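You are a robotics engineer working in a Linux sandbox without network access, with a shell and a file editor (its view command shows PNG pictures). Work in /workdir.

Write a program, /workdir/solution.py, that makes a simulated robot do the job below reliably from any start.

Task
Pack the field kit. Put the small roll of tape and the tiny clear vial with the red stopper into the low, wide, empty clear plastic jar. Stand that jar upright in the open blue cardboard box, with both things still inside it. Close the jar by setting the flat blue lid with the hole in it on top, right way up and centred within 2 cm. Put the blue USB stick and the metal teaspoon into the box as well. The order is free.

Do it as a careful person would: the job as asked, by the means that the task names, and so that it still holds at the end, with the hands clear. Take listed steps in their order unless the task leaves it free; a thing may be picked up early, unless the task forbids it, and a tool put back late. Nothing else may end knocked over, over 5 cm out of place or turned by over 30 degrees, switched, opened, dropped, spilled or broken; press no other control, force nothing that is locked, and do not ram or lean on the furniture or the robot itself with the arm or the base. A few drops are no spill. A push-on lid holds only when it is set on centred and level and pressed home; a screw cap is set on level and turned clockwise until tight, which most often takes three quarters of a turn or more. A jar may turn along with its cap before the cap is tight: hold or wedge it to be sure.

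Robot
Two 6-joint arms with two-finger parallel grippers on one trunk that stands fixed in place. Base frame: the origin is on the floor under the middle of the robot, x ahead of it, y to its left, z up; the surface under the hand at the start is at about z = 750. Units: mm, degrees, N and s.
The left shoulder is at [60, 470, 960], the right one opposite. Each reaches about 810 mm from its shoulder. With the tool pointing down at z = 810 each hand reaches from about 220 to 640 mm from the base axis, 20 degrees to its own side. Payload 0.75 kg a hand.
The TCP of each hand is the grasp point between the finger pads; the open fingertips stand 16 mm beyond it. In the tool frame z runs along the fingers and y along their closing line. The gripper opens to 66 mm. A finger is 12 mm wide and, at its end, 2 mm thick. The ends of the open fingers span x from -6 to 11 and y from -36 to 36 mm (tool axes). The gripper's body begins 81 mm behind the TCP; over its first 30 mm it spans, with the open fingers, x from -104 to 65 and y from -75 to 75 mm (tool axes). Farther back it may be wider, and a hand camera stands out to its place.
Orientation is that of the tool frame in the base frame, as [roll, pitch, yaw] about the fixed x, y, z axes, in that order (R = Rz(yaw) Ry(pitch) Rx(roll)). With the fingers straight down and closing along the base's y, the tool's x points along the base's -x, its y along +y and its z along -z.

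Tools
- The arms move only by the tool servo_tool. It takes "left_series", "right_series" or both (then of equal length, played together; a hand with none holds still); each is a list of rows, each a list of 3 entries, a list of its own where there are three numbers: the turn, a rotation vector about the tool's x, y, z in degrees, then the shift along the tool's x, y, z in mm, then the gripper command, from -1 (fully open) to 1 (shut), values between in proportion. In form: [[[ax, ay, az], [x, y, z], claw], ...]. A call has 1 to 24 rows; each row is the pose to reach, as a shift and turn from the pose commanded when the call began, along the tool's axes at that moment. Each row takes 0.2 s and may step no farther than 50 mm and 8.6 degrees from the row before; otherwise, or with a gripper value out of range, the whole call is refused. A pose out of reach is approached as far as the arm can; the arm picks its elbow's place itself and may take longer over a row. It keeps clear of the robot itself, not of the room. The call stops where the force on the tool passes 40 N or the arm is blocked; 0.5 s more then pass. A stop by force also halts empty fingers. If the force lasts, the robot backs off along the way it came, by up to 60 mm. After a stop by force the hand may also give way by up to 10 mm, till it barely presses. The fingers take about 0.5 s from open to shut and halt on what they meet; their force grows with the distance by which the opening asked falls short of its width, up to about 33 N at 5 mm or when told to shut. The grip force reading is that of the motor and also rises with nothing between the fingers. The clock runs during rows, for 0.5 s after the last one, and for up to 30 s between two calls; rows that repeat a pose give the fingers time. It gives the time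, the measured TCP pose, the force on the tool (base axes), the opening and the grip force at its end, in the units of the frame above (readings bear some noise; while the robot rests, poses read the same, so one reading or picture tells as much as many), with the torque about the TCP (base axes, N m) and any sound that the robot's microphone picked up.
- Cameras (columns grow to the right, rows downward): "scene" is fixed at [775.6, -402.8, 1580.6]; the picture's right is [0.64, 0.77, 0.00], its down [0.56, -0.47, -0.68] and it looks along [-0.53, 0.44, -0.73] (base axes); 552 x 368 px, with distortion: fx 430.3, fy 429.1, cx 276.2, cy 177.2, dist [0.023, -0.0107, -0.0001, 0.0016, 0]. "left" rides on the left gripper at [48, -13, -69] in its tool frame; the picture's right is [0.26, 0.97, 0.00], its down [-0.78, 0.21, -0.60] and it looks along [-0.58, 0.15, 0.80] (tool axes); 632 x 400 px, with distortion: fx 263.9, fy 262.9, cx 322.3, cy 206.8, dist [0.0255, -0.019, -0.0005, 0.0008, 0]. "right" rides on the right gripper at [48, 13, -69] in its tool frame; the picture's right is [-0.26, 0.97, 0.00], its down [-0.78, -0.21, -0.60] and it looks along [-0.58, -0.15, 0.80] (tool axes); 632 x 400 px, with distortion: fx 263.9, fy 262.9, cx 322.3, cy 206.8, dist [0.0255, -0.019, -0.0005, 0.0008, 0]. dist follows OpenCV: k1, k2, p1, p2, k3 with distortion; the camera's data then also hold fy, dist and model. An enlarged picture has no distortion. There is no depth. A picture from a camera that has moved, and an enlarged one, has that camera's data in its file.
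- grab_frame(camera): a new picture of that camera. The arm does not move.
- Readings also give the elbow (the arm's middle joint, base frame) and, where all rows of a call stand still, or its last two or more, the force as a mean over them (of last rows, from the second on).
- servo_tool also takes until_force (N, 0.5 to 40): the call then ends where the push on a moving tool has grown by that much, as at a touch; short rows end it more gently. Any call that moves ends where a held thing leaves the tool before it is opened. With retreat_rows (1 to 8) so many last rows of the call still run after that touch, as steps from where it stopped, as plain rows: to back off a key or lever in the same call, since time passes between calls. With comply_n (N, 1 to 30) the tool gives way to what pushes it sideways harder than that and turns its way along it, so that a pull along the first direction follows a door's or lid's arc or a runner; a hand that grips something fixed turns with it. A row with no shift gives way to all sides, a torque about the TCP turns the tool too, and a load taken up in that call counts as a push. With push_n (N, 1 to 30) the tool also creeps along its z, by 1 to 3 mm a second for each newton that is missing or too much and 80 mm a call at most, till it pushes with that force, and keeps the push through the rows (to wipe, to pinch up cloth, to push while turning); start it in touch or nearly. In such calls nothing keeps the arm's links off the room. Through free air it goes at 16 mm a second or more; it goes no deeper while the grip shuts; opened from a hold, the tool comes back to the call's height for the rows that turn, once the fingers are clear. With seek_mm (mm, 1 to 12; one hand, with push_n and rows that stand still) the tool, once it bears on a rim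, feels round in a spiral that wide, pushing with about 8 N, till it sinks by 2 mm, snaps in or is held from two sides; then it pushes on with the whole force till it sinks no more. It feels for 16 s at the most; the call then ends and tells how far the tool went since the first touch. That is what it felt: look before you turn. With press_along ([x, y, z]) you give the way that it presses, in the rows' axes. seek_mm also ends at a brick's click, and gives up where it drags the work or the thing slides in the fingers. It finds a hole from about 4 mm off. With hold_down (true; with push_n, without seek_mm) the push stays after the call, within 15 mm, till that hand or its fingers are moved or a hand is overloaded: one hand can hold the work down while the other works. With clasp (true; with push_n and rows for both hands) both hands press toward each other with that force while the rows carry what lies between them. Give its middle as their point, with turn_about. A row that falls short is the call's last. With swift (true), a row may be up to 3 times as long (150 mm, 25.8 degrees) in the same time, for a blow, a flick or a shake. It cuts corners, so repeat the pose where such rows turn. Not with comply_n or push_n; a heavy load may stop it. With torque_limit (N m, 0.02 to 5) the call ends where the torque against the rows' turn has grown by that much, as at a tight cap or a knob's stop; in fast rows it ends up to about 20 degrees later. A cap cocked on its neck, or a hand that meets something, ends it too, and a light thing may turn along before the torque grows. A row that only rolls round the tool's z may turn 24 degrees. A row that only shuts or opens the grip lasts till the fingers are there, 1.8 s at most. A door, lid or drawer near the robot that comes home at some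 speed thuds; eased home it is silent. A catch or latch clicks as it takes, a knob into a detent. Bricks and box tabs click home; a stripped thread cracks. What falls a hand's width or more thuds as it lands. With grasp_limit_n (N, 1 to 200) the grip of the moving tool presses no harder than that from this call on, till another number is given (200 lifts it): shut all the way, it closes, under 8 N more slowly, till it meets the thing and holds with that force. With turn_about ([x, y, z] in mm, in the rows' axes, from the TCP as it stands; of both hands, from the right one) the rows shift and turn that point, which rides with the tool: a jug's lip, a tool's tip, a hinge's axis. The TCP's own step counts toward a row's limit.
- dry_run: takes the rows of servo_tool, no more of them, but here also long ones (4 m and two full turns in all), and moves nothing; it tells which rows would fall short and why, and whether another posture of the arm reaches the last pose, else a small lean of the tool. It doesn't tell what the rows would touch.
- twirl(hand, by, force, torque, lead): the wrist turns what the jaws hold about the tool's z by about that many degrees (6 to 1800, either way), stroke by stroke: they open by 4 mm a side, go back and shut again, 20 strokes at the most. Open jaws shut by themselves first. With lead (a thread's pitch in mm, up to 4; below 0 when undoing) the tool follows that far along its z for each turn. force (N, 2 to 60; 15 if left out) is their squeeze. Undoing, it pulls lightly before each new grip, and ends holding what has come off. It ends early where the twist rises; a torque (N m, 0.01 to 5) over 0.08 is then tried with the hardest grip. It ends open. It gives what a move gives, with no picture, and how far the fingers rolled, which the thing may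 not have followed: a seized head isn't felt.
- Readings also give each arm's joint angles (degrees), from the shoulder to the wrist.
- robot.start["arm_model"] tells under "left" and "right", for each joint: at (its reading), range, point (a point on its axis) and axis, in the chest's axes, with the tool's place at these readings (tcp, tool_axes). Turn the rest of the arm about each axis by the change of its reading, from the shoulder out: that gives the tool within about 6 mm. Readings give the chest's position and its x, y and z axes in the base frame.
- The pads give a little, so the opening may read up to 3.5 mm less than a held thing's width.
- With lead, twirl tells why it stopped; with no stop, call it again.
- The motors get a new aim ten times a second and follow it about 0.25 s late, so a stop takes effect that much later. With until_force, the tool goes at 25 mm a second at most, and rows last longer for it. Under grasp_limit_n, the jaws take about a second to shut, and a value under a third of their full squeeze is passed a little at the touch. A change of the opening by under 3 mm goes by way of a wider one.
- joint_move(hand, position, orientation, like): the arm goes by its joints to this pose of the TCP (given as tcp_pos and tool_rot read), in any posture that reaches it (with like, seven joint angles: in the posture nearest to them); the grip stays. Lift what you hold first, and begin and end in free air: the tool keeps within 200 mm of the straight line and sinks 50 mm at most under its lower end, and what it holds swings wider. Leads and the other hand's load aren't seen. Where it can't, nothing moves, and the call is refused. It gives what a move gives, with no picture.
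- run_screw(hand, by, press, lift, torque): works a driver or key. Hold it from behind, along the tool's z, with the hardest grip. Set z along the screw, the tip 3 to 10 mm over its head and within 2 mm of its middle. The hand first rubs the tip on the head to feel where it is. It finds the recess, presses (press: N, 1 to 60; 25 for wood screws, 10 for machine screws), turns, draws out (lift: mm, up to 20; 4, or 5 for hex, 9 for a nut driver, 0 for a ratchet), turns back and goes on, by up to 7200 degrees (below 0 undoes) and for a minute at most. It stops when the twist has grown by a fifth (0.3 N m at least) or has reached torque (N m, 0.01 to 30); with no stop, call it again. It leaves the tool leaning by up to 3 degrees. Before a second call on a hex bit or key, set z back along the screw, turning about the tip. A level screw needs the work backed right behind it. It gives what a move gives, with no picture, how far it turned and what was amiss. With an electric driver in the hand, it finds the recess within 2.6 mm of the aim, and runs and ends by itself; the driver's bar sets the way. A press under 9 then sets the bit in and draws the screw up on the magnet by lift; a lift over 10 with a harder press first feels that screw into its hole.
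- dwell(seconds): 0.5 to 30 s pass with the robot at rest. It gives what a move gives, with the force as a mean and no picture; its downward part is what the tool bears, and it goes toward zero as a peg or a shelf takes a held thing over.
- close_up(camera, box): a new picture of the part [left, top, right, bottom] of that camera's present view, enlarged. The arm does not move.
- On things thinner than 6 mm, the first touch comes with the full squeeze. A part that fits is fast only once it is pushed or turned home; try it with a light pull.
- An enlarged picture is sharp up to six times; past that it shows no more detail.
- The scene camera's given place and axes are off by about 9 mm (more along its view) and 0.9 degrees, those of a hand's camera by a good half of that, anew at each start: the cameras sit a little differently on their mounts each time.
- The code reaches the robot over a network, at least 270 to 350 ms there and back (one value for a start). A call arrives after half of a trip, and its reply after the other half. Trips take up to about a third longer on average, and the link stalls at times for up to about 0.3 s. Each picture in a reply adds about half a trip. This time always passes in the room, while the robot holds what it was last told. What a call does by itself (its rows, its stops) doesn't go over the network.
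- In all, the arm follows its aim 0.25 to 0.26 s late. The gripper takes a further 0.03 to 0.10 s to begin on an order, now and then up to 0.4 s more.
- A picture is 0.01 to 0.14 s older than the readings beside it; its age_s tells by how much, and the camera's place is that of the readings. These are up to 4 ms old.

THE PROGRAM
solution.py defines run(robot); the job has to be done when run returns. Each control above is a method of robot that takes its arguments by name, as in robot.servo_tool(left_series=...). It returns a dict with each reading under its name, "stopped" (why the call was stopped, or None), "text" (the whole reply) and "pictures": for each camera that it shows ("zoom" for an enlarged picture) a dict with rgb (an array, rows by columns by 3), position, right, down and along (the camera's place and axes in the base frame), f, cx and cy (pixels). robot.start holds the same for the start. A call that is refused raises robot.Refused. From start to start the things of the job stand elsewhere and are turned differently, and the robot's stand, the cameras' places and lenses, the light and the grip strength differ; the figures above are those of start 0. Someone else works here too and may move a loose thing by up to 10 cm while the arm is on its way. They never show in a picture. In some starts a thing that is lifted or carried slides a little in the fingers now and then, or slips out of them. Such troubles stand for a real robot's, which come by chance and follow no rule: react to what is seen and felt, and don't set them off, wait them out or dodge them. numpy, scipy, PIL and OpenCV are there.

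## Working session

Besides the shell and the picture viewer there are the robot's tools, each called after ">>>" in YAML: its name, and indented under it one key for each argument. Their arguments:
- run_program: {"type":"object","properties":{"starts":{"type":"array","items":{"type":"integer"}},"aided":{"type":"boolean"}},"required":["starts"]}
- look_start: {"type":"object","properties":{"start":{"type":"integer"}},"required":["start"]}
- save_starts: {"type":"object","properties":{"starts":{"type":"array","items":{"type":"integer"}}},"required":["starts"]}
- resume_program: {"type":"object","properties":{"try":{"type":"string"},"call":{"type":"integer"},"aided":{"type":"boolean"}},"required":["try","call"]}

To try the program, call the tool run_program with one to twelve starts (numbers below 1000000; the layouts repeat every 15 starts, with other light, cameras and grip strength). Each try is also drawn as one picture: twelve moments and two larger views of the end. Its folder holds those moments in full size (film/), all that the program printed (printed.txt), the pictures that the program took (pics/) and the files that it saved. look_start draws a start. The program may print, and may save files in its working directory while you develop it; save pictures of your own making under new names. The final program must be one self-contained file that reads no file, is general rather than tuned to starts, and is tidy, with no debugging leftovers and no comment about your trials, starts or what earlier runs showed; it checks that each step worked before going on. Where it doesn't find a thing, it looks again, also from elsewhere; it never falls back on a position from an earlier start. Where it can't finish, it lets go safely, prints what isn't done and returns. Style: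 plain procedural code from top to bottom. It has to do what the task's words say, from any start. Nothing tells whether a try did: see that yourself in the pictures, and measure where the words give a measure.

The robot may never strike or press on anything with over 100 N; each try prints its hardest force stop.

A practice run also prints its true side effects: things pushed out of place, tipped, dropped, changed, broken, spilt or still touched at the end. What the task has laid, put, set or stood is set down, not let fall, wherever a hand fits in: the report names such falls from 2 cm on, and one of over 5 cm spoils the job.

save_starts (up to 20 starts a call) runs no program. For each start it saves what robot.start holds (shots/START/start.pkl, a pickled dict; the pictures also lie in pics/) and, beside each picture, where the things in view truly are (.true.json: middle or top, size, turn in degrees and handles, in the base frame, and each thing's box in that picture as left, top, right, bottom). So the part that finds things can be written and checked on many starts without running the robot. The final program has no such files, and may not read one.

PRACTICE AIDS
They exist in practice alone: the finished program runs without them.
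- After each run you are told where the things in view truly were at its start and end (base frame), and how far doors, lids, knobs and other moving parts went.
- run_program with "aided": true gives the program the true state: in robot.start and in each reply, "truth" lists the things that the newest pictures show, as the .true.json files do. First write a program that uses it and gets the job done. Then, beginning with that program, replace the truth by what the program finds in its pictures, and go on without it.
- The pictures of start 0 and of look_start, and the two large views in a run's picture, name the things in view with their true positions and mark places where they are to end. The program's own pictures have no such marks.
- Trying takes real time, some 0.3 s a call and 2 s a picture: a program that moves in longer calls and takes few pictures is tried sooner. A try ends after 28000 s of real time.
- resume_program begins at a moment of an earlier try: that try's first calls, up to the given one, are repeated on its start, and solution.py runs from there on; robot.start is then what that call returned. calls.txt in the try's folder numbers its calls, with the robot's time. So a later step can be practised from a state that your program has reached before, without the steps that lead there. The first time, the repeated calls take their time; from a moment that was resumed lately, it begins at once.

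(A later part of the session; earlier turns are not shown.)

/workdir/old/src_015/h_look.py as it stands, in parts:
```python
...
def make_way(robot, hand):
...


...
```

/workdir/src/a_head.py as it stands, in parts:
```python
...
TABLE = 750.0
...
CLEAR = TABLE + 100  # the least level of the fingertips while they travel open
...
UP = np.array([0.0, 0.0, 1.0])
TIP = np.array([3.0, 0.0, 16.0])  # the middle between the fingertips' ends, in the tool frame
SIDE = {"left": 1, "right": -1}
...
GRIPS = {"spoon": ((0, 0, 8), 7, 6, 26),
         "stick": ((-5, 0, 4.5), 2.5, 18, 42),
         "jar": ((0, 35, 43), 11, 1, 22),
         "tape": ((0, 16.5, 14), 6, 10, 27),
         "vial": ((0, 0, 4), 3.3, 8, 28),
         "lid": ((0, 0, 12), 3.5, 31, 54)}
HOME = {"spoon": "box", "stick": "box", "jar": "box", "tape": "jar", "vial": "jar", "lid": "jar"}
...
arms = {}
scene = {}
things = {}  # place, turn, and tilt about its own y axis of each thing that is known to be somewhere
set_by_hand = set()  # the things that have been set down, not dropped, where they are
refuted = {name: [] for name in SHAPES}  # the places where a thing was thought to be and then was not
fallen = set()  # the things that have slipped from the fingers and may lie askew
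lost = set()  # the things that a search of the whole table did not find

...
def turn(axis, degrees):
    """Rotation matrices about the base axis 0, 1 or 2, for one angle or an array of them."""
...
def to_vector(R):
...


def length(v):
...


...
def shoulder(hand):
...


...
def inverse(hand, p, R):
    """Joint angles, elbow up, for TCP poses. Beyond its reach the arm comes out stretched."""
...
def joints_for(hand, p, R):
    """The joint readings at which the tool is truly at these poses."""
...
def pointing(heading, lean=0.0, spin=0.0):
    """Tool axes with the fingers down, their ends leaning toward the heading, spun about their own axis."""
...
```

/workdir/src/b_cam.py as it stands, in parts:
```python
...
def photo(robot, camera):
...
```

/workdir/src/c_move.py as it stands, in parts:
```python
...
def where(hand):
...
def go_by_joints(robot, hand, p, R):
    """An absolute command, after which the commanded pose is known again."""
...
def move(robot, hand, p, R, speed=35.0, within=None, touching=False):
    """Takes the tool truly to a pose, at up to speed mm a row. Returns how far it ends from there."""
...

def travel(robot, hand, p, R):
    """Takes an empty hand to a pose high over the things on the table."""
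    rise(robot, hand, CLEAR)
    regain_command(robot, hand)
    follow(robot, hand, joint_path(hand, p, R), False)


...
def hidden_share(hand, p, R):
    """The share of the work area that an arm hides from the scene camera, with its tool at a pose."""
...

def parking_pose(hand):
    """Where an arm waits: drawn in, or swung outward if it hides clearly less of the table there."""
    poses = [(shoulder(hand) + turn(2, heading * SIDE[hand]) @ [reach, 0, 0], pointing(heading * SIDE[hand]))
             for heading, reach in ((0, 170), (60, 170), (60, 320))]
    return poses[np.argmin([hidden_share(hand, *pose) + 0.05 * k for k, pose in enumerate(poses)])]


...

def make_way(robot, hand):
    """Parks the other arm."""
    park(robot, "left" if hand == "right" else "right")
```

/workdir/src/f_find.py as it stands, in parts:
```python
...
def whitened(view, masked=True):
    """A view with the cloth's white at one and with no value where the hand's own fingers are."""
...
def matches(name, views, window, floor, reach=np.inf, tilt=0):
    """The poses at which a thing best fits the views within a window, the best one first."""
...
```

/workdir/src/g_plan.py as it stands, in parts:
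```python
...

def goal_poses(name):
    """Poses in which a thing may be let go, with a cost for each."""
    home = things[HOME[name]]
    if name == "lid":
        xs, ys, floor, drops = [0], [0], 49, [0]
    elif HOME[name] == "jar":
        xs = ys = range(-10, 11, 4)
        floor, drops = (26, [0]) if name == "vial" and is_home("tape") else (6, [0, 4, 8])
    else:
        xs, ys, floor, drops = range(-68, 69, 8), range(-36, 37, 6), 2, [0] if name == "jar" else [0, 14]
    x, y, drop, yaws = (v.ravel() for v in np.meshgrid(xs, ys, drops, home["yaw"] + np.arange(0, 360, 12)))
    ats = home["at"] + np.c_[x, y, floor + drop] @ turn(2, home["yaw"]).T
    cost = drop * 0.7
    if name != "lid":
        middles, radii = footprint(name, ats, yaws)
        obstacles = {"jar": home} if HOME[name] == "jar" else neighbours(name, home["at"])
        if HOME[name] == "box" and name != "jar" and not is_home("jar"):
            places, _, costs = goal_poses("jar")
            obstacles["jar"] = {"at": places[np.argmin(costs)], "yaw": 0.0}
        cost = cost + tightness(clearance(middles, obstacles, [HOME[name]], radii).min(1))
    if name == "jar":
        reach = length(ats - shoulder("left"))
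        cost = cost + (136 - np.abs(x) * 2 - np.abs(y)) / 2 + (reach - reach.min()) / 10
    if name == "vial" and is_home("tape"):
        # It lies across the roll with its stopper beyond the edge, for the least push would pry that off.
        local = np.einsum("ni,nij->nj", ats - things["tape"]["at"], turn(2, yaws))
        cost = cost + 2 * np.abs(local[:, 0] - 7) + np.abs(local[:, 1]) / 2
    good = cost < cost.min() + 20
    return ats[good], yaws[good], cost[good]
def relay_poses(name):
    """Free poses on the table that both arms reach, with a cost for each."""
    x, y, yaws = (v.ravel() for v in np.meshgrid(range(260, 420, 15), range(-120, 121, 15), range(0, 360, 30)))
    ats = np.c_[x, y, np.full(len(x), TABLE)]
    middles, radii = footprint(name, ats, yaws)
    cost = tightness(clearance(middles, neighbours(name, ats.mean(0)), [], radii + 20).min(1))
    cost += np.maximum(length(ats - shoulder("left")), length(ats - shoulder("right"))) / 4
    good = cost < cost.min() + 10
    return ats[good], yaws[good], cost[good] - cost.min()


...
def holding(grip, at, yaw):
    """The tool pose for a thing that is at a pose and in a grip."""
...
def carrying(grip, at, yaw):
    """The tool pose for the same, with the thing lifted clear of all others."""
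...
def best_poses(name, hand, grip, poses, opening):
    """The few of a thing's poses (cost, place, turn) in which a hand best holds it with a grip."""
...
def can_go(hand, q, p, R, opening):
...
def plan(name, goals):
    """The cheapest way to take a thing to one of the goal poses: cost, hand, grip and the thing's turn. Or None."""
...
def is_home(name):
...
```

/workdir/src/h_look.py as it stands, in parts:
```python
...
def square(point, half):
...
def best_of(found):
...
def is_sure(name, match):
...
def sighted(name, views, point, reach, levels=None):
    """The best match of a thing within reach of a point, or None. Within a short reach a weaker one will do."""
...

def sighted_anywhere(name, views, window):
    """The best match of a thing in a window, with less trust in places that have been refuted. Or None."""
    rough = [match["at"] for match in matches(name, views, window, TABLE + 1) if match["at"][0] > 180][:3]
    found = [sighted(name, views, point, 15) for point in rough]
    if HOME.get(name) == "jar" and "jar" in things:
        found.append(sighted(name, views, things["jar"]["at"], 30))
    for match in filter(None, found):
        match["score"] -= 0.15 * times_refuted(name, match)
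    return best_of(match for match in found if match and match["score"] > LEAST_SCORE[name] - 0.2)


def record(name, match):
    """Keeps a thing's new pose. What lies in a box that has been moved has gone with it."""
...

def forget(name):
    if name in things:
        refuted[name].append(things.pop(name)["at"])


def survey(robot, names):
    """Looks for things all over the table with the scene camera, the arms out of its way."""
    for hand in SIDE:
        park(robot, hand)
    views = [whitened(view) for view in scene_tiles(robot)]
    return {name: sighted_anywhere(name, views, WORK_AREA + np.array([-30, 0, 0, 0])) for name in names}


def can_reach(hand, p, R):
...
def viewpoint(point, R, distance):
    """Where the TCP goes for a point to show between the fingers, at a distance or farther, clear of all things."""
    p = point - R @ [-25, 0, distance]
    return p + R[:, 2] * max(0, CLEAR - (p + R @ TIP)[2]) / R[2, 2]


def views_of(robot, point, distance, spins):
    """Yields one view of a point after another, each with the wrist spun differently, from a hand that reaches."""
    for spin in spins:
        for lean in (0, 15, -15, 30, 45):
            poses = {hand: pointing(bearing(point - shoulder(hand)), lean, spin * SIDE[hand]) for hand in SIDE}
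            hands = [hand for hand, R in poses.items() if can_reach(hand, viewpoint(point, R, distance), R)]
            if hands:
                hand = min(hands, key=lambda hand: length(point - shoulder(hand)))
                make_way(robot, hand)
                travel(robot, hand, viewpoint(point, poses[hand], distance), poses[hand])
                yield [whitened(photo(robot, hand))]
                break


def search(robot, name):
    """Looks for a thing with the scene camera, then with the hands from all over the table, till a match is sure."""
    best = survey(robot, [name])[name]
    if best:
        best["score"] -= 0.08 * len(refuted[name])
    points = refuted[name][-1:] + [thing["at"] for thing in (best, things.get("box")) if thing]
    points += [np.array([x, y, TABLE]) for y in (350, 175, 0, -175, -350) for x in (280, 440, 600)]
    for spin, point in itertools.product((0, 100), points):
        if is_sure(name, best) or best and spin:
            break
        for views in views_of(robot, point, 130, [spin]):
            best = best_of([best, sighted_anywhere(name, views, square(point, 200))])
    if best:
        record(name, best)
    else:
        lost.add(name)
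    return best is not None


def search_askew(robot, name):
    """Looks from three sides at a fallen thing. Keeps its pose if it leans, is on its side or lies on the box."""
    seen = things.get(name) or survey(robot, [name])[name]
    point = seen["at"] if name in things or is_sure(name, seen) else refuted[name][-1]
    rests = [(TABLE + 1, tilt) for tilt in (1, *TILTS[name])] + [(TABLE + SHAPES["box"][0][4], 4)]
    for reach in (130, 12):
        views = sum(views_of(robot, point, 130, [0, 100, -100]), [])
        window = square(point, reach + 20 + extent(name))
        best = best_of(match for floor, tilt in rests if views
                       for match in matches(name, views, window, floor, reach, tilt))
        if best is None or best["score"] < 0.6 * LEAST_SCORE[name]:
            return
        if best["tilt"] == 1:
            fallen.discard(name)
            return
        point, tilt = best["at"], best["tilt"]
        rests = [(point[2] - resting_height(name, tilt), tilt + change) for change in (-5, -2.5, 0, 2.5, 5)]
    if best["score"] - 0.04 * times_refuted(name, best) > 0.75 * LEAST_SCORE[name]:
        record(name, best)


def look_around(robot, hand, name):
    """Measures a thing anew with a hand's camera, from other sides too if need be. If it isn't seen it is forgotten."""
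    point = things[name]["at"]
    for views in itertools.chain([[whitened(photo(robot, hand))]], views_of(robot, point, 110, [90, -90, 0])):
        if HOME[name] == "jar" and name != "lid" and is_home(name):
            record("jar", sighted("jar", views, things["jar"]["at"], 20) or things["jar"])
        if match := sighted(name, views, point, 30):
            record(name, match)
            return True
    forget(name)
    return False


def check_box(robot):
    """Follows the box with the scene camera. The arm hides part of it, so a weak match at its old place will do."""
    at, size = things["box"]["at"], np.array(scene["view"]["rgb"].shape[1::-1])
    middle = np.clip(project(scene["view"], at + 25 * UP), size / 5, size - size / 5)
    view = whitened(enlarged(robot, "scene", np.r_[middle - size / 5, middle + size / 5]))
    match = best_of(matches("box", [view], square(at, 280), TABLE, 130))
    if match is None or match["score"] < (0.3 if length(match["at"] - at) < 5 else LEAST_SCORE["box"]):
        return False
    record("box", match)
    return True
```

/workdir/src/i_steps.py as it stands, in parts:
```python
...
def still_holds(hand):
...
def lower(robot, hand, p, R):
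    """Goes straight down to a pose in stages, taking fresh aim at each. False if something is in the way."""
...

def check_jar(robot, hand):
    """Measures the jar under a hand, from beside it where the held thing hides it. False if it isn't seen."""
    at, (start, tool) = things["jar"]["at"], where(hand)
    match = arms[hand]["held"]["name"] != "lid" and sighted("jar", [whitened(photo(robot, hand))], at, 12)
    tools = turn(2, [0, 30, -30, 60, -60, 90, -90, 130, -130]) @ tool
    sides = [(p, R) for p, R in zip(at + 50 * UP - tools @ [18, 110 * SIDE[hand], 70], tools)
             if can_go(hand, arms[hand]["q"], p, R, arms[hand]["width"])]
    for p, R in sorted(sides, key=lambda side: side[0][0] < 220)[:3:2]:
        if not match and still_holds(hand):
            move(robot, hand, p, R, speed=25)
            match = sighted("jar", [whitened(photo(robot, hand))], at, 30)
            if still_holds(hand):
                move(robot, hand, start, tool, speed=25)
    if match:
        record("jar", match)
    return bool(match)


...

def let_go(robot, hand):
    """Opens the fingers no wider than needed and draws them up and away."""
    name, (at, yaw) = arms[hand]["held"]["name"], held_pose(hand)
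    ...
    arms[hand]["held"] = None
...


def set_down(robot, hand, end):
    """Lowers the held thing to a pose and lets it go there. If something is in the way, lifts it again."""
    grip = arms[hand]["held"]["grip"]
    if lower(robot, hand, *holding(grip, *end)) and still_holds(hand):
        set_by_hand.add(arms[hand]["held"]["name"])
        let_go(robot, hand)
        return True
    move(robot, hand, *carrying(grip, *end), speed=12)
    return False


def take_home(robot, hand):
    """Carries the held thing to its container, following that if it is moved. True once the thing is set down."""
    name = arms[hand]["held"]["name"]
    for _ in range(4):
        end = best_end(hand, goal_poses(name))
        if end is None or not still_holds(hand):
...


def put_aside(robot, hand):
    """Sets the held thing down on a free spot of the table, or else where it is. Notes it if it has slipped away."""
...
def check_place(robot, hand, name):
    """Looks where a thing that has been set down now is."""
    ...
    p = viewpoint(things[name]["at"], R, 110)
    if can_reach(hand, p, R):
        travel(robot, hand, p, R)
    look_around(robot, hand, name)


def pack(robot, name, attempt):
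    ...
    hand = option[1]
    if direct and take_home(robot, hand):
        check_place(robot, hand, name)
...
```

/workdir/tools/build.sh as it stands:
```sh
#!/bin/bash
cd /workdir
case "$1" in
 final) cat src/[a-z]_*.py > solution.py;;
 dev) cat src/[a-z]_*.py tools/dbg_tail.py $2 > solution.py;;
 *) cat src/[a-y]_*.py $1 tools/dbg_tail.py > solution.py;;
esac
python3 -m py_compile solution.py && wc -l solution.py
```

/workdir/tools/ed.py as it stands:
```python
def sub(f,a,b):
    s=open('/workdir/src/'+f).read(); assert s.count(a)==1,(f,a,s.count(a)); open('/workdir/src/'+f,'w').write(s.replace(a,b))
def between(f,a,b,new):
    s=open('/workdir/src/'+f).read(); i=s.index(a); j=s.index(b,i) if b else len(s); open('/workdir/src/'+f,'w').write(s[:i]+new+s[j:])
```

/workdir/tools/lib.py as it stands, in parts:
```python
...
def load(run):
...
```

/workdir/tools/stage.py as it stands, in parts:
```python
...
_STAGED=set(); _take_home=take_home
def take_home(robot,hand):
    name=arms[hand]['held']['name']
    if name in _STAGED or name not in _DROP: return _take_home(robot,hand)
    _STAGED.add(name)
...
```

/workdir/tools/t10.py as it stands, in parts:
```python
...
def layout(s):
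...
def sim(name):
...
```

```bash
cd /workdir/tools && cat > /tmp/e1.py <<'EOF'
from ed import *
sub('a_head.py','''fallen = set()  # the things that have slipped from the fingers and may lie askew
''','''blocked = {name: [] for name in HOME}  # the places where a thing could not be set down
fallen = {}  # for each thing that has slipped from the fingers and may lie askew, where that was noticed
''')
between('c_move.py','def parking_pose(hand):','def make_way','''def parking_poses(hand):
    """Where an arm may wait, drawn in or swung outward. The pose that hides the least of the table comes first."""
    poses = [(shoulder(hand) + turn(2, heading * SIDE[hand]) @ [reach, 0, 0], pointing(heading * SIDE[hand]))
             for heading, reach in ((0, 170), (60, 170), (60, 320))]
    return [poses[k] for k in np.argsort([hidden_share(hand, *pose) + 0.01 * k for k, pose in enumerate(poses)])]


def park(robot, hand, choice=0):
    p, R = arms[hand]["parking"][choice]
    if length(where(hand)[0] - p) > 60:
        travel(robot, hand, p, R)


''')
sub('y_begin.py','''parking_pose(hand)
        go_by_joints(robot, hand, *arms[hand]["parking"])''','''parking_poses(hand)
        go_by_joints(robot, hand, *arms[hand]["parking"][0])''')
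sub('z_run.py','''        if match:
            record(name, match)
''','''        if is_sure(name, match):
            record(name, match)
        else:
            search(robot, name)
''')
sub('h_look.py','''    rough = [match["at"] for match in matches(name, views, window, TABLE + 1) if match["at"][0] > 180][:3]
    found = [sighted(name, views, point, 15) for point in rough]
''','''    rough = [match["at"] for match in matches(name, views, window, TABLE + 1) if is_near_robot(match["at"])]
    found = [sighted(name, views, point, 15) for point in rough[:3]]
''')
sub('h_look.py','''def sighted_anywhere(''','''def is_near_robot(point):
    return 180 < point[0] < 690 and abs(point[1]) < 520


def sighted_anywhere(''')
sub('h_look.py','''def survey(robot, names):''','''def survey(robot, names, parking=0):''')
sub('h_look.py','''        park(robot, hand)
''','''        park(robot, hand, parking)
''')
sub('h_look.py','''max(0, CLEAR - (p + R @ TIP)[2]) / R[2, 2]''','''max(0, max(CLEAR, TABLE + distance - TIP[2]) - (p + R @ TIP)[2]) / R[2, 2]''')
between('h_look.py','def search(robot, name):','def search_askew','''def clearest(name, looks, point):
    """The best match near a point in a series of looks, which ends once a match is sure. Or None."""
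    best = None
    for views in looks:
        best = best_of([best, sighted(name, views, point, 30)])
        if is_sure(name, best):
            break
    return best


def glimpses(robot, name):
    """Yields the best match, or None, of one look after another: from the scene camera, then from all over the table."""
    for parking in range(3):
        yield survey(robot, [name], parking)[name]
    points = refuted[name][:1] + ([things["box"]["at"]] if "box" in things else [])
    points += [np.array([x, y, TABLE]) for y in (350, 175, 0, -175, -350) for x in (280, 420, 560)]
    for spin, point in itertools.product((0, 110, -110), points):
        for views in views_of(robot, point, 160, [spin]):
            yield sighted_anywhere(name, views, square(point, 200))


def search(robot, name):
    """Looks for a thing till a match is sure, from close by at each doubtful one. Failing that, the best one will do."""
    best = None
    for match in filter(None, glimpses(robot, name)):
        if not is_sure(name, match):
            point = match["at"]
            match = clearest(name, views_of(robot, point, 140, [0, 90]), point)
            if not is_sure(name, match):
                refuted[name].append(point)
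        best = best_of([best, match])
        if is_sure(name, best):
            break
    if best:
        record(name, best)
    else:
        lost.add(name)
    return best is not None


''')
sub('h_look.py','else refuted[name][-1]\n','else fallen[name]\n')
sub('h_look.py','''            fallen.discard(name)
''','''            del fallen[name]
''')
between('h_look.py','def look_around(','def check_box','''def look_around(robot, hand, name):
    """Measures a thing anew with a hand's camera, from other sides too if need be. If it isn't seen it is forgotten."""
    point, views = things[name]["at"], [whitened(photo(robot, hand))]
    if HOME[name] == "jar" and name != "lid" and is_home(name):
        record("jar", sighted("jar", views, things["jar"]["at"], 20) or things["jar"])
    match = clearest(name, itertools.chain([views], views_of(robot, point, 110, [90, -90, 0])), point)
    if match:
        record(name, match)
    else:
        forget(name)
    return match is not None


''')
sub('i_steps.py','fallen.discard(name)','fallen.pop(name, None)')
sub('i_steps.py','''    forget(name)
    fallen.add(name)
''','''    fallen[name] = things[name]["at"]
    forget(name)
''')
between('i_steps.py','def check_jar(','def let_go','''def side_views(hand):
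    """Tool poses at the present height, over the table, from which the camera sees the jar past the held thing."""
    top, (start, tool) = things["jar"]["at"] + 50 * UP, where(hand)
    poses = []
    for spin, (x, y) in itertools.product((0, 25, -25, 50, -50, 90, -90), ((25, 88), (-105, 22))):
        R = turn(2, spin) @ tool
        p = top - R @ [x, y * SIDE[hand], 0]
        p += R[:, 2] * (start[2] - p[2]) / R[2, 2]
        if p[0] > min(240, top[0]) and can_go(hand, arms[hand]["q"], p, R, arms[hand]["width"]):
            poses.append((p, R))
    return poses


def check_jar(robot, hand):
    """Measures the jar under a hand, from beside it where the held thing hides it. False if it isn't seen."""
    at, start = things["jar"]["at"], where(hand)
    match = arms[hand]["held"]["name"] != "lid" and sighted("jar", [whitened(photo(robot, hand))], at, 12)
    for side in side_views(hand)[:2]:
        if not match and still_holds(hand):
            move(robot, hand, *side, speed=25)
            match = sighted("jar", [whitened(photo(robot, hand))], at, 30)
            if still_holds(hand):
                move(robot, hand, *start, speed=25)
    if match:
        record("jar", match)
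    return bool(match)


def best_end(hand, goals, limit=np.inf):
    """The place and turn among the goals to which the hand best takes what it holds, at a limited cost. Or None."""
    name, grip = arms[hand]["held"]["name"], arms[hand]["held"]["grip"]
    ends = [end[1:] for end in best_poses(name, hand, grip, goals, GRIPS[name][2] + 4) if end[0] < limit]
    return next((end for end in ends if can_go(hand, arms[hand]["q"], *carrying(grip, *end), GRIPS[name][2])), None)


''')
between('i_steps.py','def set_down(','def take_home','''def set_down(robot, hand, end):
    """Lowers the held thing to a pose and lets it go there. If something is in the way, lifts it again."""
    name, grip = arms[hand]["held"]["name"], arms[hand]["held"]["grip"]
    if not lower(robot, hand, *holding(grip, *end)):
        blocked[name].append(end[0])
    elif still_holds(hand):
        set_by_hand.add(name)
        let_go(robot, hand)
        return True
    move(robot, hand, *carrying(grip, *end), speed=12)
    return False


''')
sub('i_steps.py','def take_home(robot, hand):','def take_home(robot, hand, limit):')
sub('i_steps.py','best_end(hand, goal_poses(name))','best_end(hand, goal_poses(name), limit)')
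sub('i_steps.py','''        travel(robot, hand, p, R)
    look_around(robot, hand, name)
''','''        travel(robot, hand, p, R)
    check_box(robot)
    look_around(robot, hand, name)
''')
between('i_steps.py','    if direct and take_home(',None,'''    if direct and take_home(robot, hand, option[0] + 30):
        check_place(robot, hand, name)
        return
    put_aside(robot, hand)
    if direct and name not in fallen and search(robot, "box"):
        for other in [other for other in HOME if HOME[other] == "box" and is_home(other)]:
            check_place(robot, hand, other)


''')
sub('g_plan.py','''def goal_poses(name):''','''def hindrance(name, ats):
    """A cost for places at which something has been in a thing's way."""
    return 15 * sum(length(ats - at) < 12 for at in blocked[name])


def goal_poses(name):''')
sub('g_plan.py','''    if name != "lid":
        middles, radii''','''    if name != "lid":
        middles, radii''')
sub('g_plan.py','''[HOME[name]], radii).min(1))
''','''[HOME[name]], radii).min(1)) + hindrance(name, ats)
''')
sub('g_plan.py','''radii + 20).min(1))
''','''radii + 20).min(1)) + hindrance(name, ats)
''')
EOF
cp /tmp/e1.py e1_tmp.py && python3 e1_tmp.py && rm e1_tmp.py && cd .. && tools/build.sh final && awk 'length>120{print FILENAME": "FNR": "length}' src/*.py; tail -c 200 src/i_steps.py | cat -A | tail -5; cat tools/dbg_tail.py
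```

```text
1555 solution.py
src/h_look.py: 123: 121
src/h_look.py: 134: 121
    if direct and name not in fallen and search(robot, "box"):$
        for other in [other for other in HOME if HOME[other] == "box" and is_home(other)]:$
            check_place(robot, hand, other)$
$
$

# ================= development only =================
import pickle as _pickle, time as _time, copy as _copy
_LOG=[]; _VIEWS=[]; _TRUTH={}; _ROBOT=[None]
def _wrap_views():
    global corrected
    inner=corrected
    def logged(camera,picture):
        v=inner(camera,picture)
        import inspect
        st=[f.function for f in inspect.stack()[1:7]]
        v["n"]=len(_VIEWS); _VIEWS.append(dict(v,call=_ROBOT[0].calls,n=len(_VIEWS),stack=st,truth=_copy.deepcopy(_TRUTH),tools={h:(where(h),arms[h]['width']) for h in arms},things=_copy.deepcopy(things),time=_TRUTH.get('_t')))
        return v
    corrected=logged
class _Spy:
    def __init__(s,r): s.r=r; s.start=r.start; s.Refused=r.Refused; s.calls=0; s._t(r.start)
    def _t(s,rep):
        if 'time_s' in rep: _TRUTH['_t']=rep['time_s']
        for t in rep.get('truth',[]) or []: _TRUTH[t['name']]=dict(t,at=s.calls)
    def __getattr__(s,n):
        f=getattr(s.r,n)
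        def g(**kw):
            rep=f(**kw); s.calls+=1; s._t(rep)
            if rep.get('stopped'): print('!!',s.calls,rep['stopped'][:40]); _say('!! stopped',s.calls,n,rep['stopped'])
            for k in rep:
                if 'sound' in k or 'short' in k or 'hear' in k or 'reach' in k: print('!!',s.calls,k[:24],str(rep[k])[:40]); _say('!!',s.calls,k,rep[k])
            _LOG.append((n,{k:v for k,v in kw.items() if 'series' not in k},rep.get('text')))
            return rep
        return g
_run=run
def run(robot):
    np.set_printoptions(precision=1,suppress=True,linewidth=200,floatmode='fixed')
    _wrap_views(); spy=_Spy(robot); _ROBOT[0]=spy
    try: _run(spy)
    finally:
        for v in _VIEWS: v['rgb']=cv2.imencode('.png',v['rgb'])[1]
        _pickle.dump(dict(views=_VIEWS,log=_LOG,arms=arms,scene=scene,things=things),open('log.pkl','wb'))
```

```bash
cd /workdir/tools && cat > e1_tmp.py <<'EOF'
from ed import *
between('h_look.py','def glimpses(','def search(','''def glimpses(robot, name):
    """Yields the best match, or None, of one look after another: with the scene camera, then with the hands."""
    points = refuted[name][-1:] + ([things["box"]["at"]] if "box" in things else [])
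    points += [np.array([x, y, TABLE]) for y in (350, 175, 0, -175, -350) for x in (280, 420, 560)]
    for parking in range(3):
        yield survey(robot, [name], parking)[name]
    for spin, point in itertools.product((0, 110, -110), points):
        for views in views_of(robot, point, 160, [spin]):
            yield sighted_anywhere(name, views, square(point, 200))


''')
sub('h_look.py','''Looks for a thing till a match is sure, from close by at each doubtful one. Failing that, the best one will do.''','''Looks for a thing till a match is sure, from close by at each doubtful one. Failing that, the best will do.''')
s=open('/workdir/src/h_look.py').read().replace('is_near_robot','is_reachable'); open('/workdir/src/h_look.py','w').write(s)
sub('i_steps.py','''    if can_reach(hand, p, R):
        travel(robot, hand, p, R)
    check_box''','''    make_way(robot, hand)
    if can_reach(hand, p, R):
        travel(robot, hand, p, R)
    check_box''')
EOF
python3 e1_tmp.py && rm e1_tmp.py && cd .. && tools/build.sh final && awk 'length>120{print FILENAME": "FNR": "length}' src/*.py
cd tools && sed -i 's/def take_home(robot,hand):/def take_home(robot,hand,limit):/; s/return _take_home(robot,hand)/return _take_home(robot,hand,limit)/' stage.py
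cat > t46.py <<'EOF'
from t10 import *
import t10
for s in range(15):
  for dx,dy in ((0,0),(-60,0),(60,-60),(0,80)):
    layout(s); things['box']['at']=things['box']['at']+[dx,dy,0]
    for h in SIDE: arms[h]['q']=inverse(h,shoulder(h)+[170,0,0],pointing(0))
    sim('jar'); things['tape']={'at':things['jar']['at']+[0,0,4],'yaw':0,'tilt':0}; things['vial']=dict(things['tape'])
    things.pop('spoon',0); things.pop('stick',0)
    out=''
    for rep in (0,1):
        goals=goal_poses('lid'); o=plan('lid',goals)
        if o and o[0]<90+30*rep: break
        o=plan('lid',relay_poses('lid')); e=best_poses('lid',o[1],o[2],relay_poses('lid'),35)[0]; things['lid']={'at':e[1],'yaw':0,'tilt':0}; out+='relay '
    else: print(s,dx,dy,'no plan'); continue
    cost,hand,grip,yaw=o
    arms[hand]['q']=joints_for(hand,*carrying(grip,things['lid']['at'],yaw)); arms[hand]['held']={'name':'lid','grip':grip}; arms[hand]['width']=31
    end=best_end(hand,goals,cost+30)
    arms[hand]['q']=joints_for(hand,*carrying(grip,*end)); p0,R0=where(hand)
    sv=side_views(hand); top=things['jar']['at']+50*UP
    print(s,dx,dy,out,hand,'c%.0f lean %.0f'%(cost,np.degrees(np.arcsin(-grip[1][2,0]))),'jar',top[:2],len(sv),[ (p[:2].round().tolist(),((top-p)@R).round().tolist(),round(length(to_vector(R@R0.T)))) for p,R in sv[:2]],flush=True)
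EOF
timeout 570 python3 t46.py
```

```text
1556 solution.py
0 0 0  left c0 lean 0 jar [272.5 -25.6] 3 [([252.0, 80.0], [-105.0, 22.0, 48.0], 25), ([299.0, 78.0], [-105.0, 22.0, 48.0], 50)]
0 -60 0  left c0 lean 0 jar [212.5 -25.6] 3 [([237.0, 79.0], [-105.0, 22.0, 48.0], 25), ([279.0, 59.0], [-105.0, 22.0, 48.0], 50)]
0 60 -60  left c4 lean -15 jar [332.5 -85.6] 5 [([343.0, 10.0], [25.0, 88.0, 56.0], 0), ([302.0, 5.0], [25.0, 88.0, 56.0], 25)]
0 0 80  left c3 lean -10 jar [272.5  54.4] 9 [([366.0, 69.0], [25.0, 88.0, 53.0], 0), ([274.0, -46.0], [-105.0, 22.0, 30.0], 0)]
1 0 0  left c0 lean 0 jar [296.4  51.3] 7 [([253.0, -29.0], [25.0, 88.0, 47.0], 25), ([282.0, 158.0], [-105.0, 22.0, 48.0], 25)]
1 -60 0  left c0 lean 0 jar [236.4  51.3] 3 [([268.0, 154.0], [-105.0, 22.0, 47.0], 50), ([291.0, -22.0], [25.0, 88.0, 47.0], 90)]
1 60 -60  left c0 lean 0 jar [356.4  -8.7] 9 [([281.0, 67.0], [-105.0, 22.0, 48.0], 0), ([256.0, 28.0], [-105.0, 22.0, 48.0], 25)]
1 0 80  left c5 lean -20 jar [296.4 131.3] 9 [([387.0, 170.0], [25.0, 88.0, 59.0], 0), ([313.0, 36.0], [-105.0, 22.0, 12.0], 0)]
2 0 0  left c0 lean 0 jar [268.2   4.2] 3 [([254.0, 111.0], [-105.0, 22.0, 48.0], 25), ([300.0, 107.0], [-105.0, 22.0, 48.0], 50)]
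2 -60 0  left c1 lean 0 jar [208.2   4.2] 4 [([239.0, -82.0], [25.0, 88.0, 47.0], 25), ([273.0, -61.0], [25.0, 88.0, 47.0], 50)]
2 60 -60  left c1 lean 5 jar [328.2 -55.8] 6 [([250.0, 24.0], [-105.0, 22.0, 57.0], 0), ([244.0, -89.0], [25.0, 88.0, 46.0], 25)]
2 0 80  left c1 lean 5 jar [268.2  84.2] 6 [([275.0, 196.0], [-105.0, 22.0, 57.0], 0), ([322.0, 182.0], [-105.0, 22.0, 57.0], 25)]
3 0 0  left c0 lean 0 jar [398.7  68.6] 11 [([354.0, -11.0], [25.0, 88.0, 47.0], 0), ([309.0, 127.0], [-105.0, 22.0, 48.0], 0)]
3 -60 0  left c2 lean 5 jar [362.7  67.3] 12 [([351.0, -22.0], [25.0, 88.0, 46.0], 0), ([252.0, 86.0], [-105.0, 22.0, 57.0], 0)]
3 60 -60  left c2 lean 10 jar [458.7   8.6] 8 [([362.0, 74.0], [-105.0, 22.0, 68.0], 0), ([343.0, 27.0], [-105.0, 22.0, 68.0], 25)]
3 0 80  left c0 lean 0 jar [398.7 148.6] 14 [([354.0, 69.0], [25.0, 88.0, 48.0], 0), ([309.0, 207.0], [-105.0, 22.0, 48.0], 0)]
4 0 0  left c0 lean 0 jar [278.0 -58.0] 3 [([247.0, 45.0], [-105.0, 22.0, 48.0], 25), ([293.0, 48.0], [-105.0, 22.0, 48.0], 50)]
4 -60 0  left c0 lean 0 jar [218.0 -58.0] 2 [([255.0, 43.0], [-105.0, 22.0, 48.0], 50), ([311.0, -5.0], [-105.0, 22.0, 48.0], 90)]
4 60 -60  right c6 lean -20 jar [ 338.0 -118.0] 13 [([408.0, -187.0], [25.0, -88.0, 59.0], 0), ([388.0, -35.0], [-105.0, -22.0, 12.0], 0)]
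4 0 80  left c0 lean 0 jar [382.0  22.0] 11 [([318.0, -44.0], [25.0, 88.0, 48.0], 0), ([310.0, 102.0], [-105.0, 22.0, 48.0], 0)]
5 0 0  right c0 lean 0 jar [ 313.9 -115.8] 9 [([259.0, -43.0], [25.0, -88.0, 48.0], 0), ([271.0, -214.0], [-105.0, -22.0, 48.0], 25)]
5 -60 0  right c0 lean 0 jar [ 253.9 -115.8] 4 [([256.0, -223.0], [-105.0, -22.0, 48.0], 50), ([274.0, -27.0], [25.0, -88.0, 48.0], 50)]
5 60 -60  right c0 lean 0 jar [ 398.0 -168.2] 14 [([359.0, -85.0], [25.0, -88.0, 47.0], 0), ([304.0, -221.0], [-105.0, -22.0, 48.0], 0)]
5 0 80  left c0 lean 0 jar [313.9 -35.8] 5 [([253.0, 52.0], [-105.0, 22.0, 48.0], 0), ([296.0, 70.0], [-105.0, 22.0, 48.0], 25)]
6 0 0  right c2 lean 10 jar [ 225.5 -130.2] 4 [([240.0, -247.0], [-105.0, -22.0, 68.0], 50), ([230.0, -41.0], [25.0, -88.0, 45.0], 50)]
6 -60 0  right c2 lean 10 jar [ 269.4 -133.8] 4 [([284.0, -250.0], [-105.0, -22.0, 68.0], 50), ([274.0, -44.0], [25.0, -88.0, 45.0], 50)]
6 60 -60  right c2 lean 10 jar [ 285.5 -190.2] 5 [([270.0, -102.0], [25.0, -88.0, 45.0], 25), ([276.0, -307.0], [-105.0, -22.0, 68.0], 50)]
6 0 80  left c0 lean 0 jar [225.5 -50.2] 2 [([266.0, 49.0], [-105.0, 22.0, 48.0], 50), ([320.0, -0.0], [-105.0, 22.0, 48.0], 90)]
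7 0 0  left c1 lean 5 jar [287.8 -75.7] 3 [([270.0, 35.0], [-105.0, 22.0, 57.0], 25), ([318.0, 32.0], [-105.0, 22.0, 57.0], 50)]
7 -60 0  left c0 lean 0 jar [227.8 -75.7] 3 [([232.0, 31.0], [-105.0, 22.0, 48.0], 25), ([277.0, 20.0], [-105.0, 22.0, 48.0], 50)]
7 60 -60  right c4 lean -15 jar [ 347.8 -135.7] 13 [([425.0, -193.0], [25.0, -88.0, 56.0], 0), ([391.0, -47.0], [-105.0, -22.0, 21.0], 0)]
7 0 80  left c3 lean -10 jar [287.8   4.3] 9 [([376.0, 37.0], [25.0, 88.0, 53.0], 0), ([308.0, -94.0], [-105.0, 22.0, 30.0], 0)]
8 0 0  right c0 lean 0 jar [348.6 -77.8] 14 [([297.0, -2.0], [25.0, -88.0, 48.0], 0), ([264.0, -144.0], [-105.0, -22.0, 48.0], 0)]
8 -60 0  right c0 lean 0 jar [288.6 -77.8] 6 [([261.0, -182.0], [-105.0, -22.0, 48.0], 25), ([256.0, 8.0], [25.0, -88.0, 48.0], 25)]
8 60 -60  right c0 lean 0 jar [ 408.8 -143.8] 14 [([374.0, -59.0], [25.0, -88.0, 47.0], 0), ([313.0, -191.0], [-105.0, -22.0, 48.0], 0)]
8 0 80  left c0 lean 0 jar [348.6   2.2] 8 [([243.0, 21.0], [-105.0, 22.0, 47.0], 0), ([245.0, -25.0], [-105.0, 22.0, 47.0], 25)]
9 0 0  left c0 lean 0 jar [265.2 -41.9] 3 [([249.0, 64.0], [-105.0, 22.0, 47.0], 25), ([295.0, 61.0], [-105.0, 22.0, 47.0], 50)]
9 -60 0  left c1 lean 0 jar [205.2 -41.9] 2 [([296.0, -48.0], [25.0, 88.0, 47.0], 90), ([220.0, 64.0], [-105.0, 22.0, 47.0], 90)]
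9 60 -60  left c5 lean 15 jar [ 325.2 -101.9] 5 [([259.0, 3.0], [-105.0, 22.0, 79.0], 0), ([310.0, 21.0], [-105.0, 22.0, 79.0], 25)]
9 0 80  left c1 lean 5 jar [265.2  38.1] 7 [([293.0, 146.0], [-105.0, 22.0, 57.0], 0), ([245.0, 148.0], [-105.0, 22.0, 57.0], 25)]
10 0 0  right c1 lean 0 jar [271.7 -72.1] 7 [([279.0, 19.0], [25.0, -88.0, 48.0], 0), ([240.0, 14.0], [25.0, -88.0, 48.0], 25)]
10 -60 0  left c1 lean 0 jar [211.7 -72.1] 1 [([236.0, 32.0], [-105.0, 22.0, 47.0], 90)]
10 60 -60  right c1 lean 0 jar [ 331.7 -132.1] 12 [([358.0, -45.0], [25.0, -88.0, 48.0], 0), ([319.0, -42.0], [25.0, -88.0, 48.0], 25)]
10 0 80  left c28 lean -35 jar [276.2 -15.7] 7 [([383.0, -30.0], [25.0, 88.0, 73.0], 0), ([379.0, 17.0], [25.0, 88.0, 73.0], 25)]
11 0 0  left c0 lean 0 jar [320.0  23.0] 8 [([256.0, -43.0], [25.0, 88.0, 48.0], 0), ([248.0, 103.0], [-105.0, 22.0, 48.0], 0)]
11 -60 0  left c0 lean 0 jar [260.0  23.0] 5 [([251.0, 130.0], [-105.0, 22.0, 48.0], 25), ([250.0, -68.0], [25.0, 88.0, 48.0], 50)]
11 60 -60  left c2 lean 10 jar [380.0 -37.0] 9 [([312.0, -96.0], [25.0, 88.0, 45.0], 0), ([303.0, 52.0], [-105.0, 22.0, 68.0], 0)]
11 0 80  left c50 lean 20 jar [320.0  79.0] 6 [([408.0, 78.0], [25.0, 88.0, 43.0], 0), ([400.0, 116.0], [25.0, 88.0, 43.0], 25)]
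12 0 0  left c4 lean -15 jar [ 273.5 -109.0] 2 [([353.0, -56.0], [25.0, 88.0, 56.0], 25), ([259.0, -14.0], [25.0, 88.0, 56.0], 90)]
12 -60 0  left c2 lean 10 jar [ 213.5 -109.0] 2 [([248.0, 3.0], [-105.0, 22.0, 68.0], 25), ([292.0, -22.0], [-105.0, 22.0, 68.0], 50)]
12 60 -60  right c8 lean -20 jar [ 332.6 -174.9] 12 [([313.0, -271.0], [25.0, -88.0, 59.0], 0), ([430.0, -172.0], [-105.0, -22.0, 12.0], 0)]
12 0 80  left c0 lean 0 jar [273.5 -29.0] 3 [([259.0, 77.0], [-105.0, 22.0, 47.0], 25), ([305.0, 73.0], [-105.0, 22.0, 47.0], 50)]
13 0 0  left c0 lean 0 jar [278.0 -32.6] 3 [([249.0, 71.0], [-105.0, 22.0, 48.0], 25), ([295.0, 73.0], [-105.0, 22.0, 48.0], 50)]
13 -60 0  left c0 lean 0 jar [218.0 -32.6] 2 [([257.0, 67.0], [-105.0, 22.0, 48.0], 50), ([312.0, 19.0], [-105.0, 22.0, 48.0], 90)]
13 60 -60  right c2 lean 10 jar [338.0 -92.6] 12 [([271.0, -33.0], [25.0, -88.0, 45.0], 0), ([260.0, -180.0], [-105.0, -22.0, 68.0], 0)]
13 0 80  left c25 lean 15 jar [272.6  24.0] 5 [([291.0, 146.0], [-105.0, 22.0, 79.0], 0), ([341.0, 127.0], [-105.0, 22.0, 79.0], 25)]
14 0 0  left c0 lean 0 jar [278.0 -58.0] 3 [([269.0, 49.0], [-105.0, 22.0, 48.0], 25), ([315.0, 43.0], [-105.0, 22.0, 48.0], 50)]
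14 -60 0  left c0 lean 0 jar [218.0 -58.0] 2 [([255.0, 43.0], [-105.0, 22.0, 48.0], 50), ([311.0, -5.0], [-105.0, 22.0, 48.0], 90)]
14 60 -60  right c5 lean 15 jar [ 338.0 -118.0] 12 [([281.0, -50.0], [25.0, -88.0, 44.0], 0), ([240.0, -194.0], [-105.0, -22.0, 79.0], 0)]
14 0 80  left c0 lean 0 jar [278.0  22.0] 6 [([248.0, -64.0], [25.0, 88.0, 48.0], 25), ([247.0, 125.0], [-105.0, 22.0, 48.0], 25)]
```

```bash
cd /workdir && tools/build.sh dev tools/trace.py && cd tools && cat > t47.py <<'EOF'
from lib import *
for r in sorted(glob.glob('../runs/01[89]_*')):
    d=pickle.load(open(r+'/log.pkl','rb')); scene.update(p=d['scene']['p'])
    o=[]
    for hand in SIDE:
        poses = [(shoulder(hand) + turn(2, heading * SIDE[hand]) @ [reach, 0, 0], pointing(heading * SIDE[hand])) for heading, reach in ((0, 170), (60, 170), (60, 320))]
        h=np.array([hidden_share(hand,*p) for p in poses]); o.append('%s %s old %d new %d'%(hand,(100*h).round(),np.argmin(h+0.05*np.arange(3)),np.argmin(h+0.01*np.arange(3))))
    print(r[-7:],scene['p'].round(),*o)
EOF
python3 t47.py
```

```text
1630 solution.py
start55 [ 891.0 -331.0 1419.0] left [0.0 0.0 0.0] old 0 new 0 right [0.0 0.0 0.0] old 0 new 0
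start56 [ 906.0 -306.0 1508.0] left [0.0 0.0 0.0] old 0 new 0 right [0.0 0.0 0.0] old 0 new 0
start57 [ 697.0 -275.0 1591.0] left [0.0 0.0 0.0] old 0 new 0 right [1.0 0.0 0.0] old 0 new 0
start58 [ 585.0 -594.0 1452.0] left [0.0 0.0 0.0] old 0 new 0 right [1.0 0.0 0.0] old 0 new 0
start59 [ 713.0 -390.0 1608.0] left [0.0 0.0 0.0] old 0 new 0 right [1.0 0.0 0.0] old 0 new 0
start60 [ 669.0 -686.0 1390.0] left [0.0 0.0 0.0] old 0 new 0 right [0.0 0.0 0.0] old 0 new 0
start61 [ 964.0  158.0 1476.0] left [0.0 0.0 0.0] old 0 new 0 right [0.0 0.0 0.0] old 0 new 0
start62 [ 923.0  485.0 1390.0] left [0.0 0.0 0.0] old 0 new 0 right [0.0 0.0 0.0] old 0 new 0
start63 [ 673.0 -951.0 1494.0] left [0.0 0.0 0.0] old 0 new 0 right [1.0 0.0 0.0] old 0 new 0
start64 [ 932.0 -406.0 1792.0] left [0.0 0.0 0.0] old 0 new 0 right [0.0 0.0 0.0] old 0 new 0
start65 [  993.0 -1008.0  2062.0] left [0.0 0.0 0.0] old 0 new 0 right [1.0 0.0 0.0] old 0 new 0
start66 [ 774.0 -342.0 1626.0] left [0.0 0.0 0.0] old 0 new 0 right [0.0 0.0 0.0] old 0 new 0
start67 [ 199.0 1045.0 1586.0] left [23.0  6.0 16.0] old 1 new 1 right [0.0 0.0 0.0] old 0 new 0
start68 [ 748.0 -383.0 1553.0] left [0.0 0.0 0.0] old 0 new 0 right [0.0 0.0 0.0] old 0 new 0
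start69 [ 959.0  301.0 1948.0] left [0.0 0.0 0.0] old 0 new 0 right [0.0 0.0 0.0] old 0 new 0
start70 [ 490.0 -622.0 1427.0] left [0.0 0.0 0.0] old 0 new 0 right [2.0 0.0 0.0] old 0 new 1
start71 [ 873.0 -218.0 1588.0] left [0.0 0.0 0.0] old 0 new 0 right [0.0 0.0 0.0] old 0 new 0
start72 [ 918.0 -154.0 1440.0] left [0.0 0.0 0.0] old 0 new 0 right [0.0 0.0 0.0] old 0 new 0
start73 [ 563.0  770.0 1725.0] left [2.0 0.0 0.0] old 0 new 1 right [0.0 0.0 0.0] old 0 new 0
start74 [ 780.0  221.0 1618.0] left [0.0 0.0 0.0] old 0 new 0 right [0.0 0.0 0.0] old 0 new 0
start75 [ 797.0 -524.0 1477.0] left [0.0 0.0 0.0] old 0 new 0 right [0.0 0.0 0.0] old 0 new 0
start76 [ -30.0  308.0 1607.0] left [5.0 3.0 1.0] old 0 new 2 right [0.0 0.0 0.0] old 0 new 0
start77 [ 403.0 -697.0 1465.0] left [0.0 0.0 0.0] old 0 new 0 right [4.0 0.0 0.0] old 0 new 1
start78 [ 410.0 -615.0 1454.0] left [0.0 0.0 0.0] old 0 new 0 right [3.0 0.0 0.0] old 0 new 1
```

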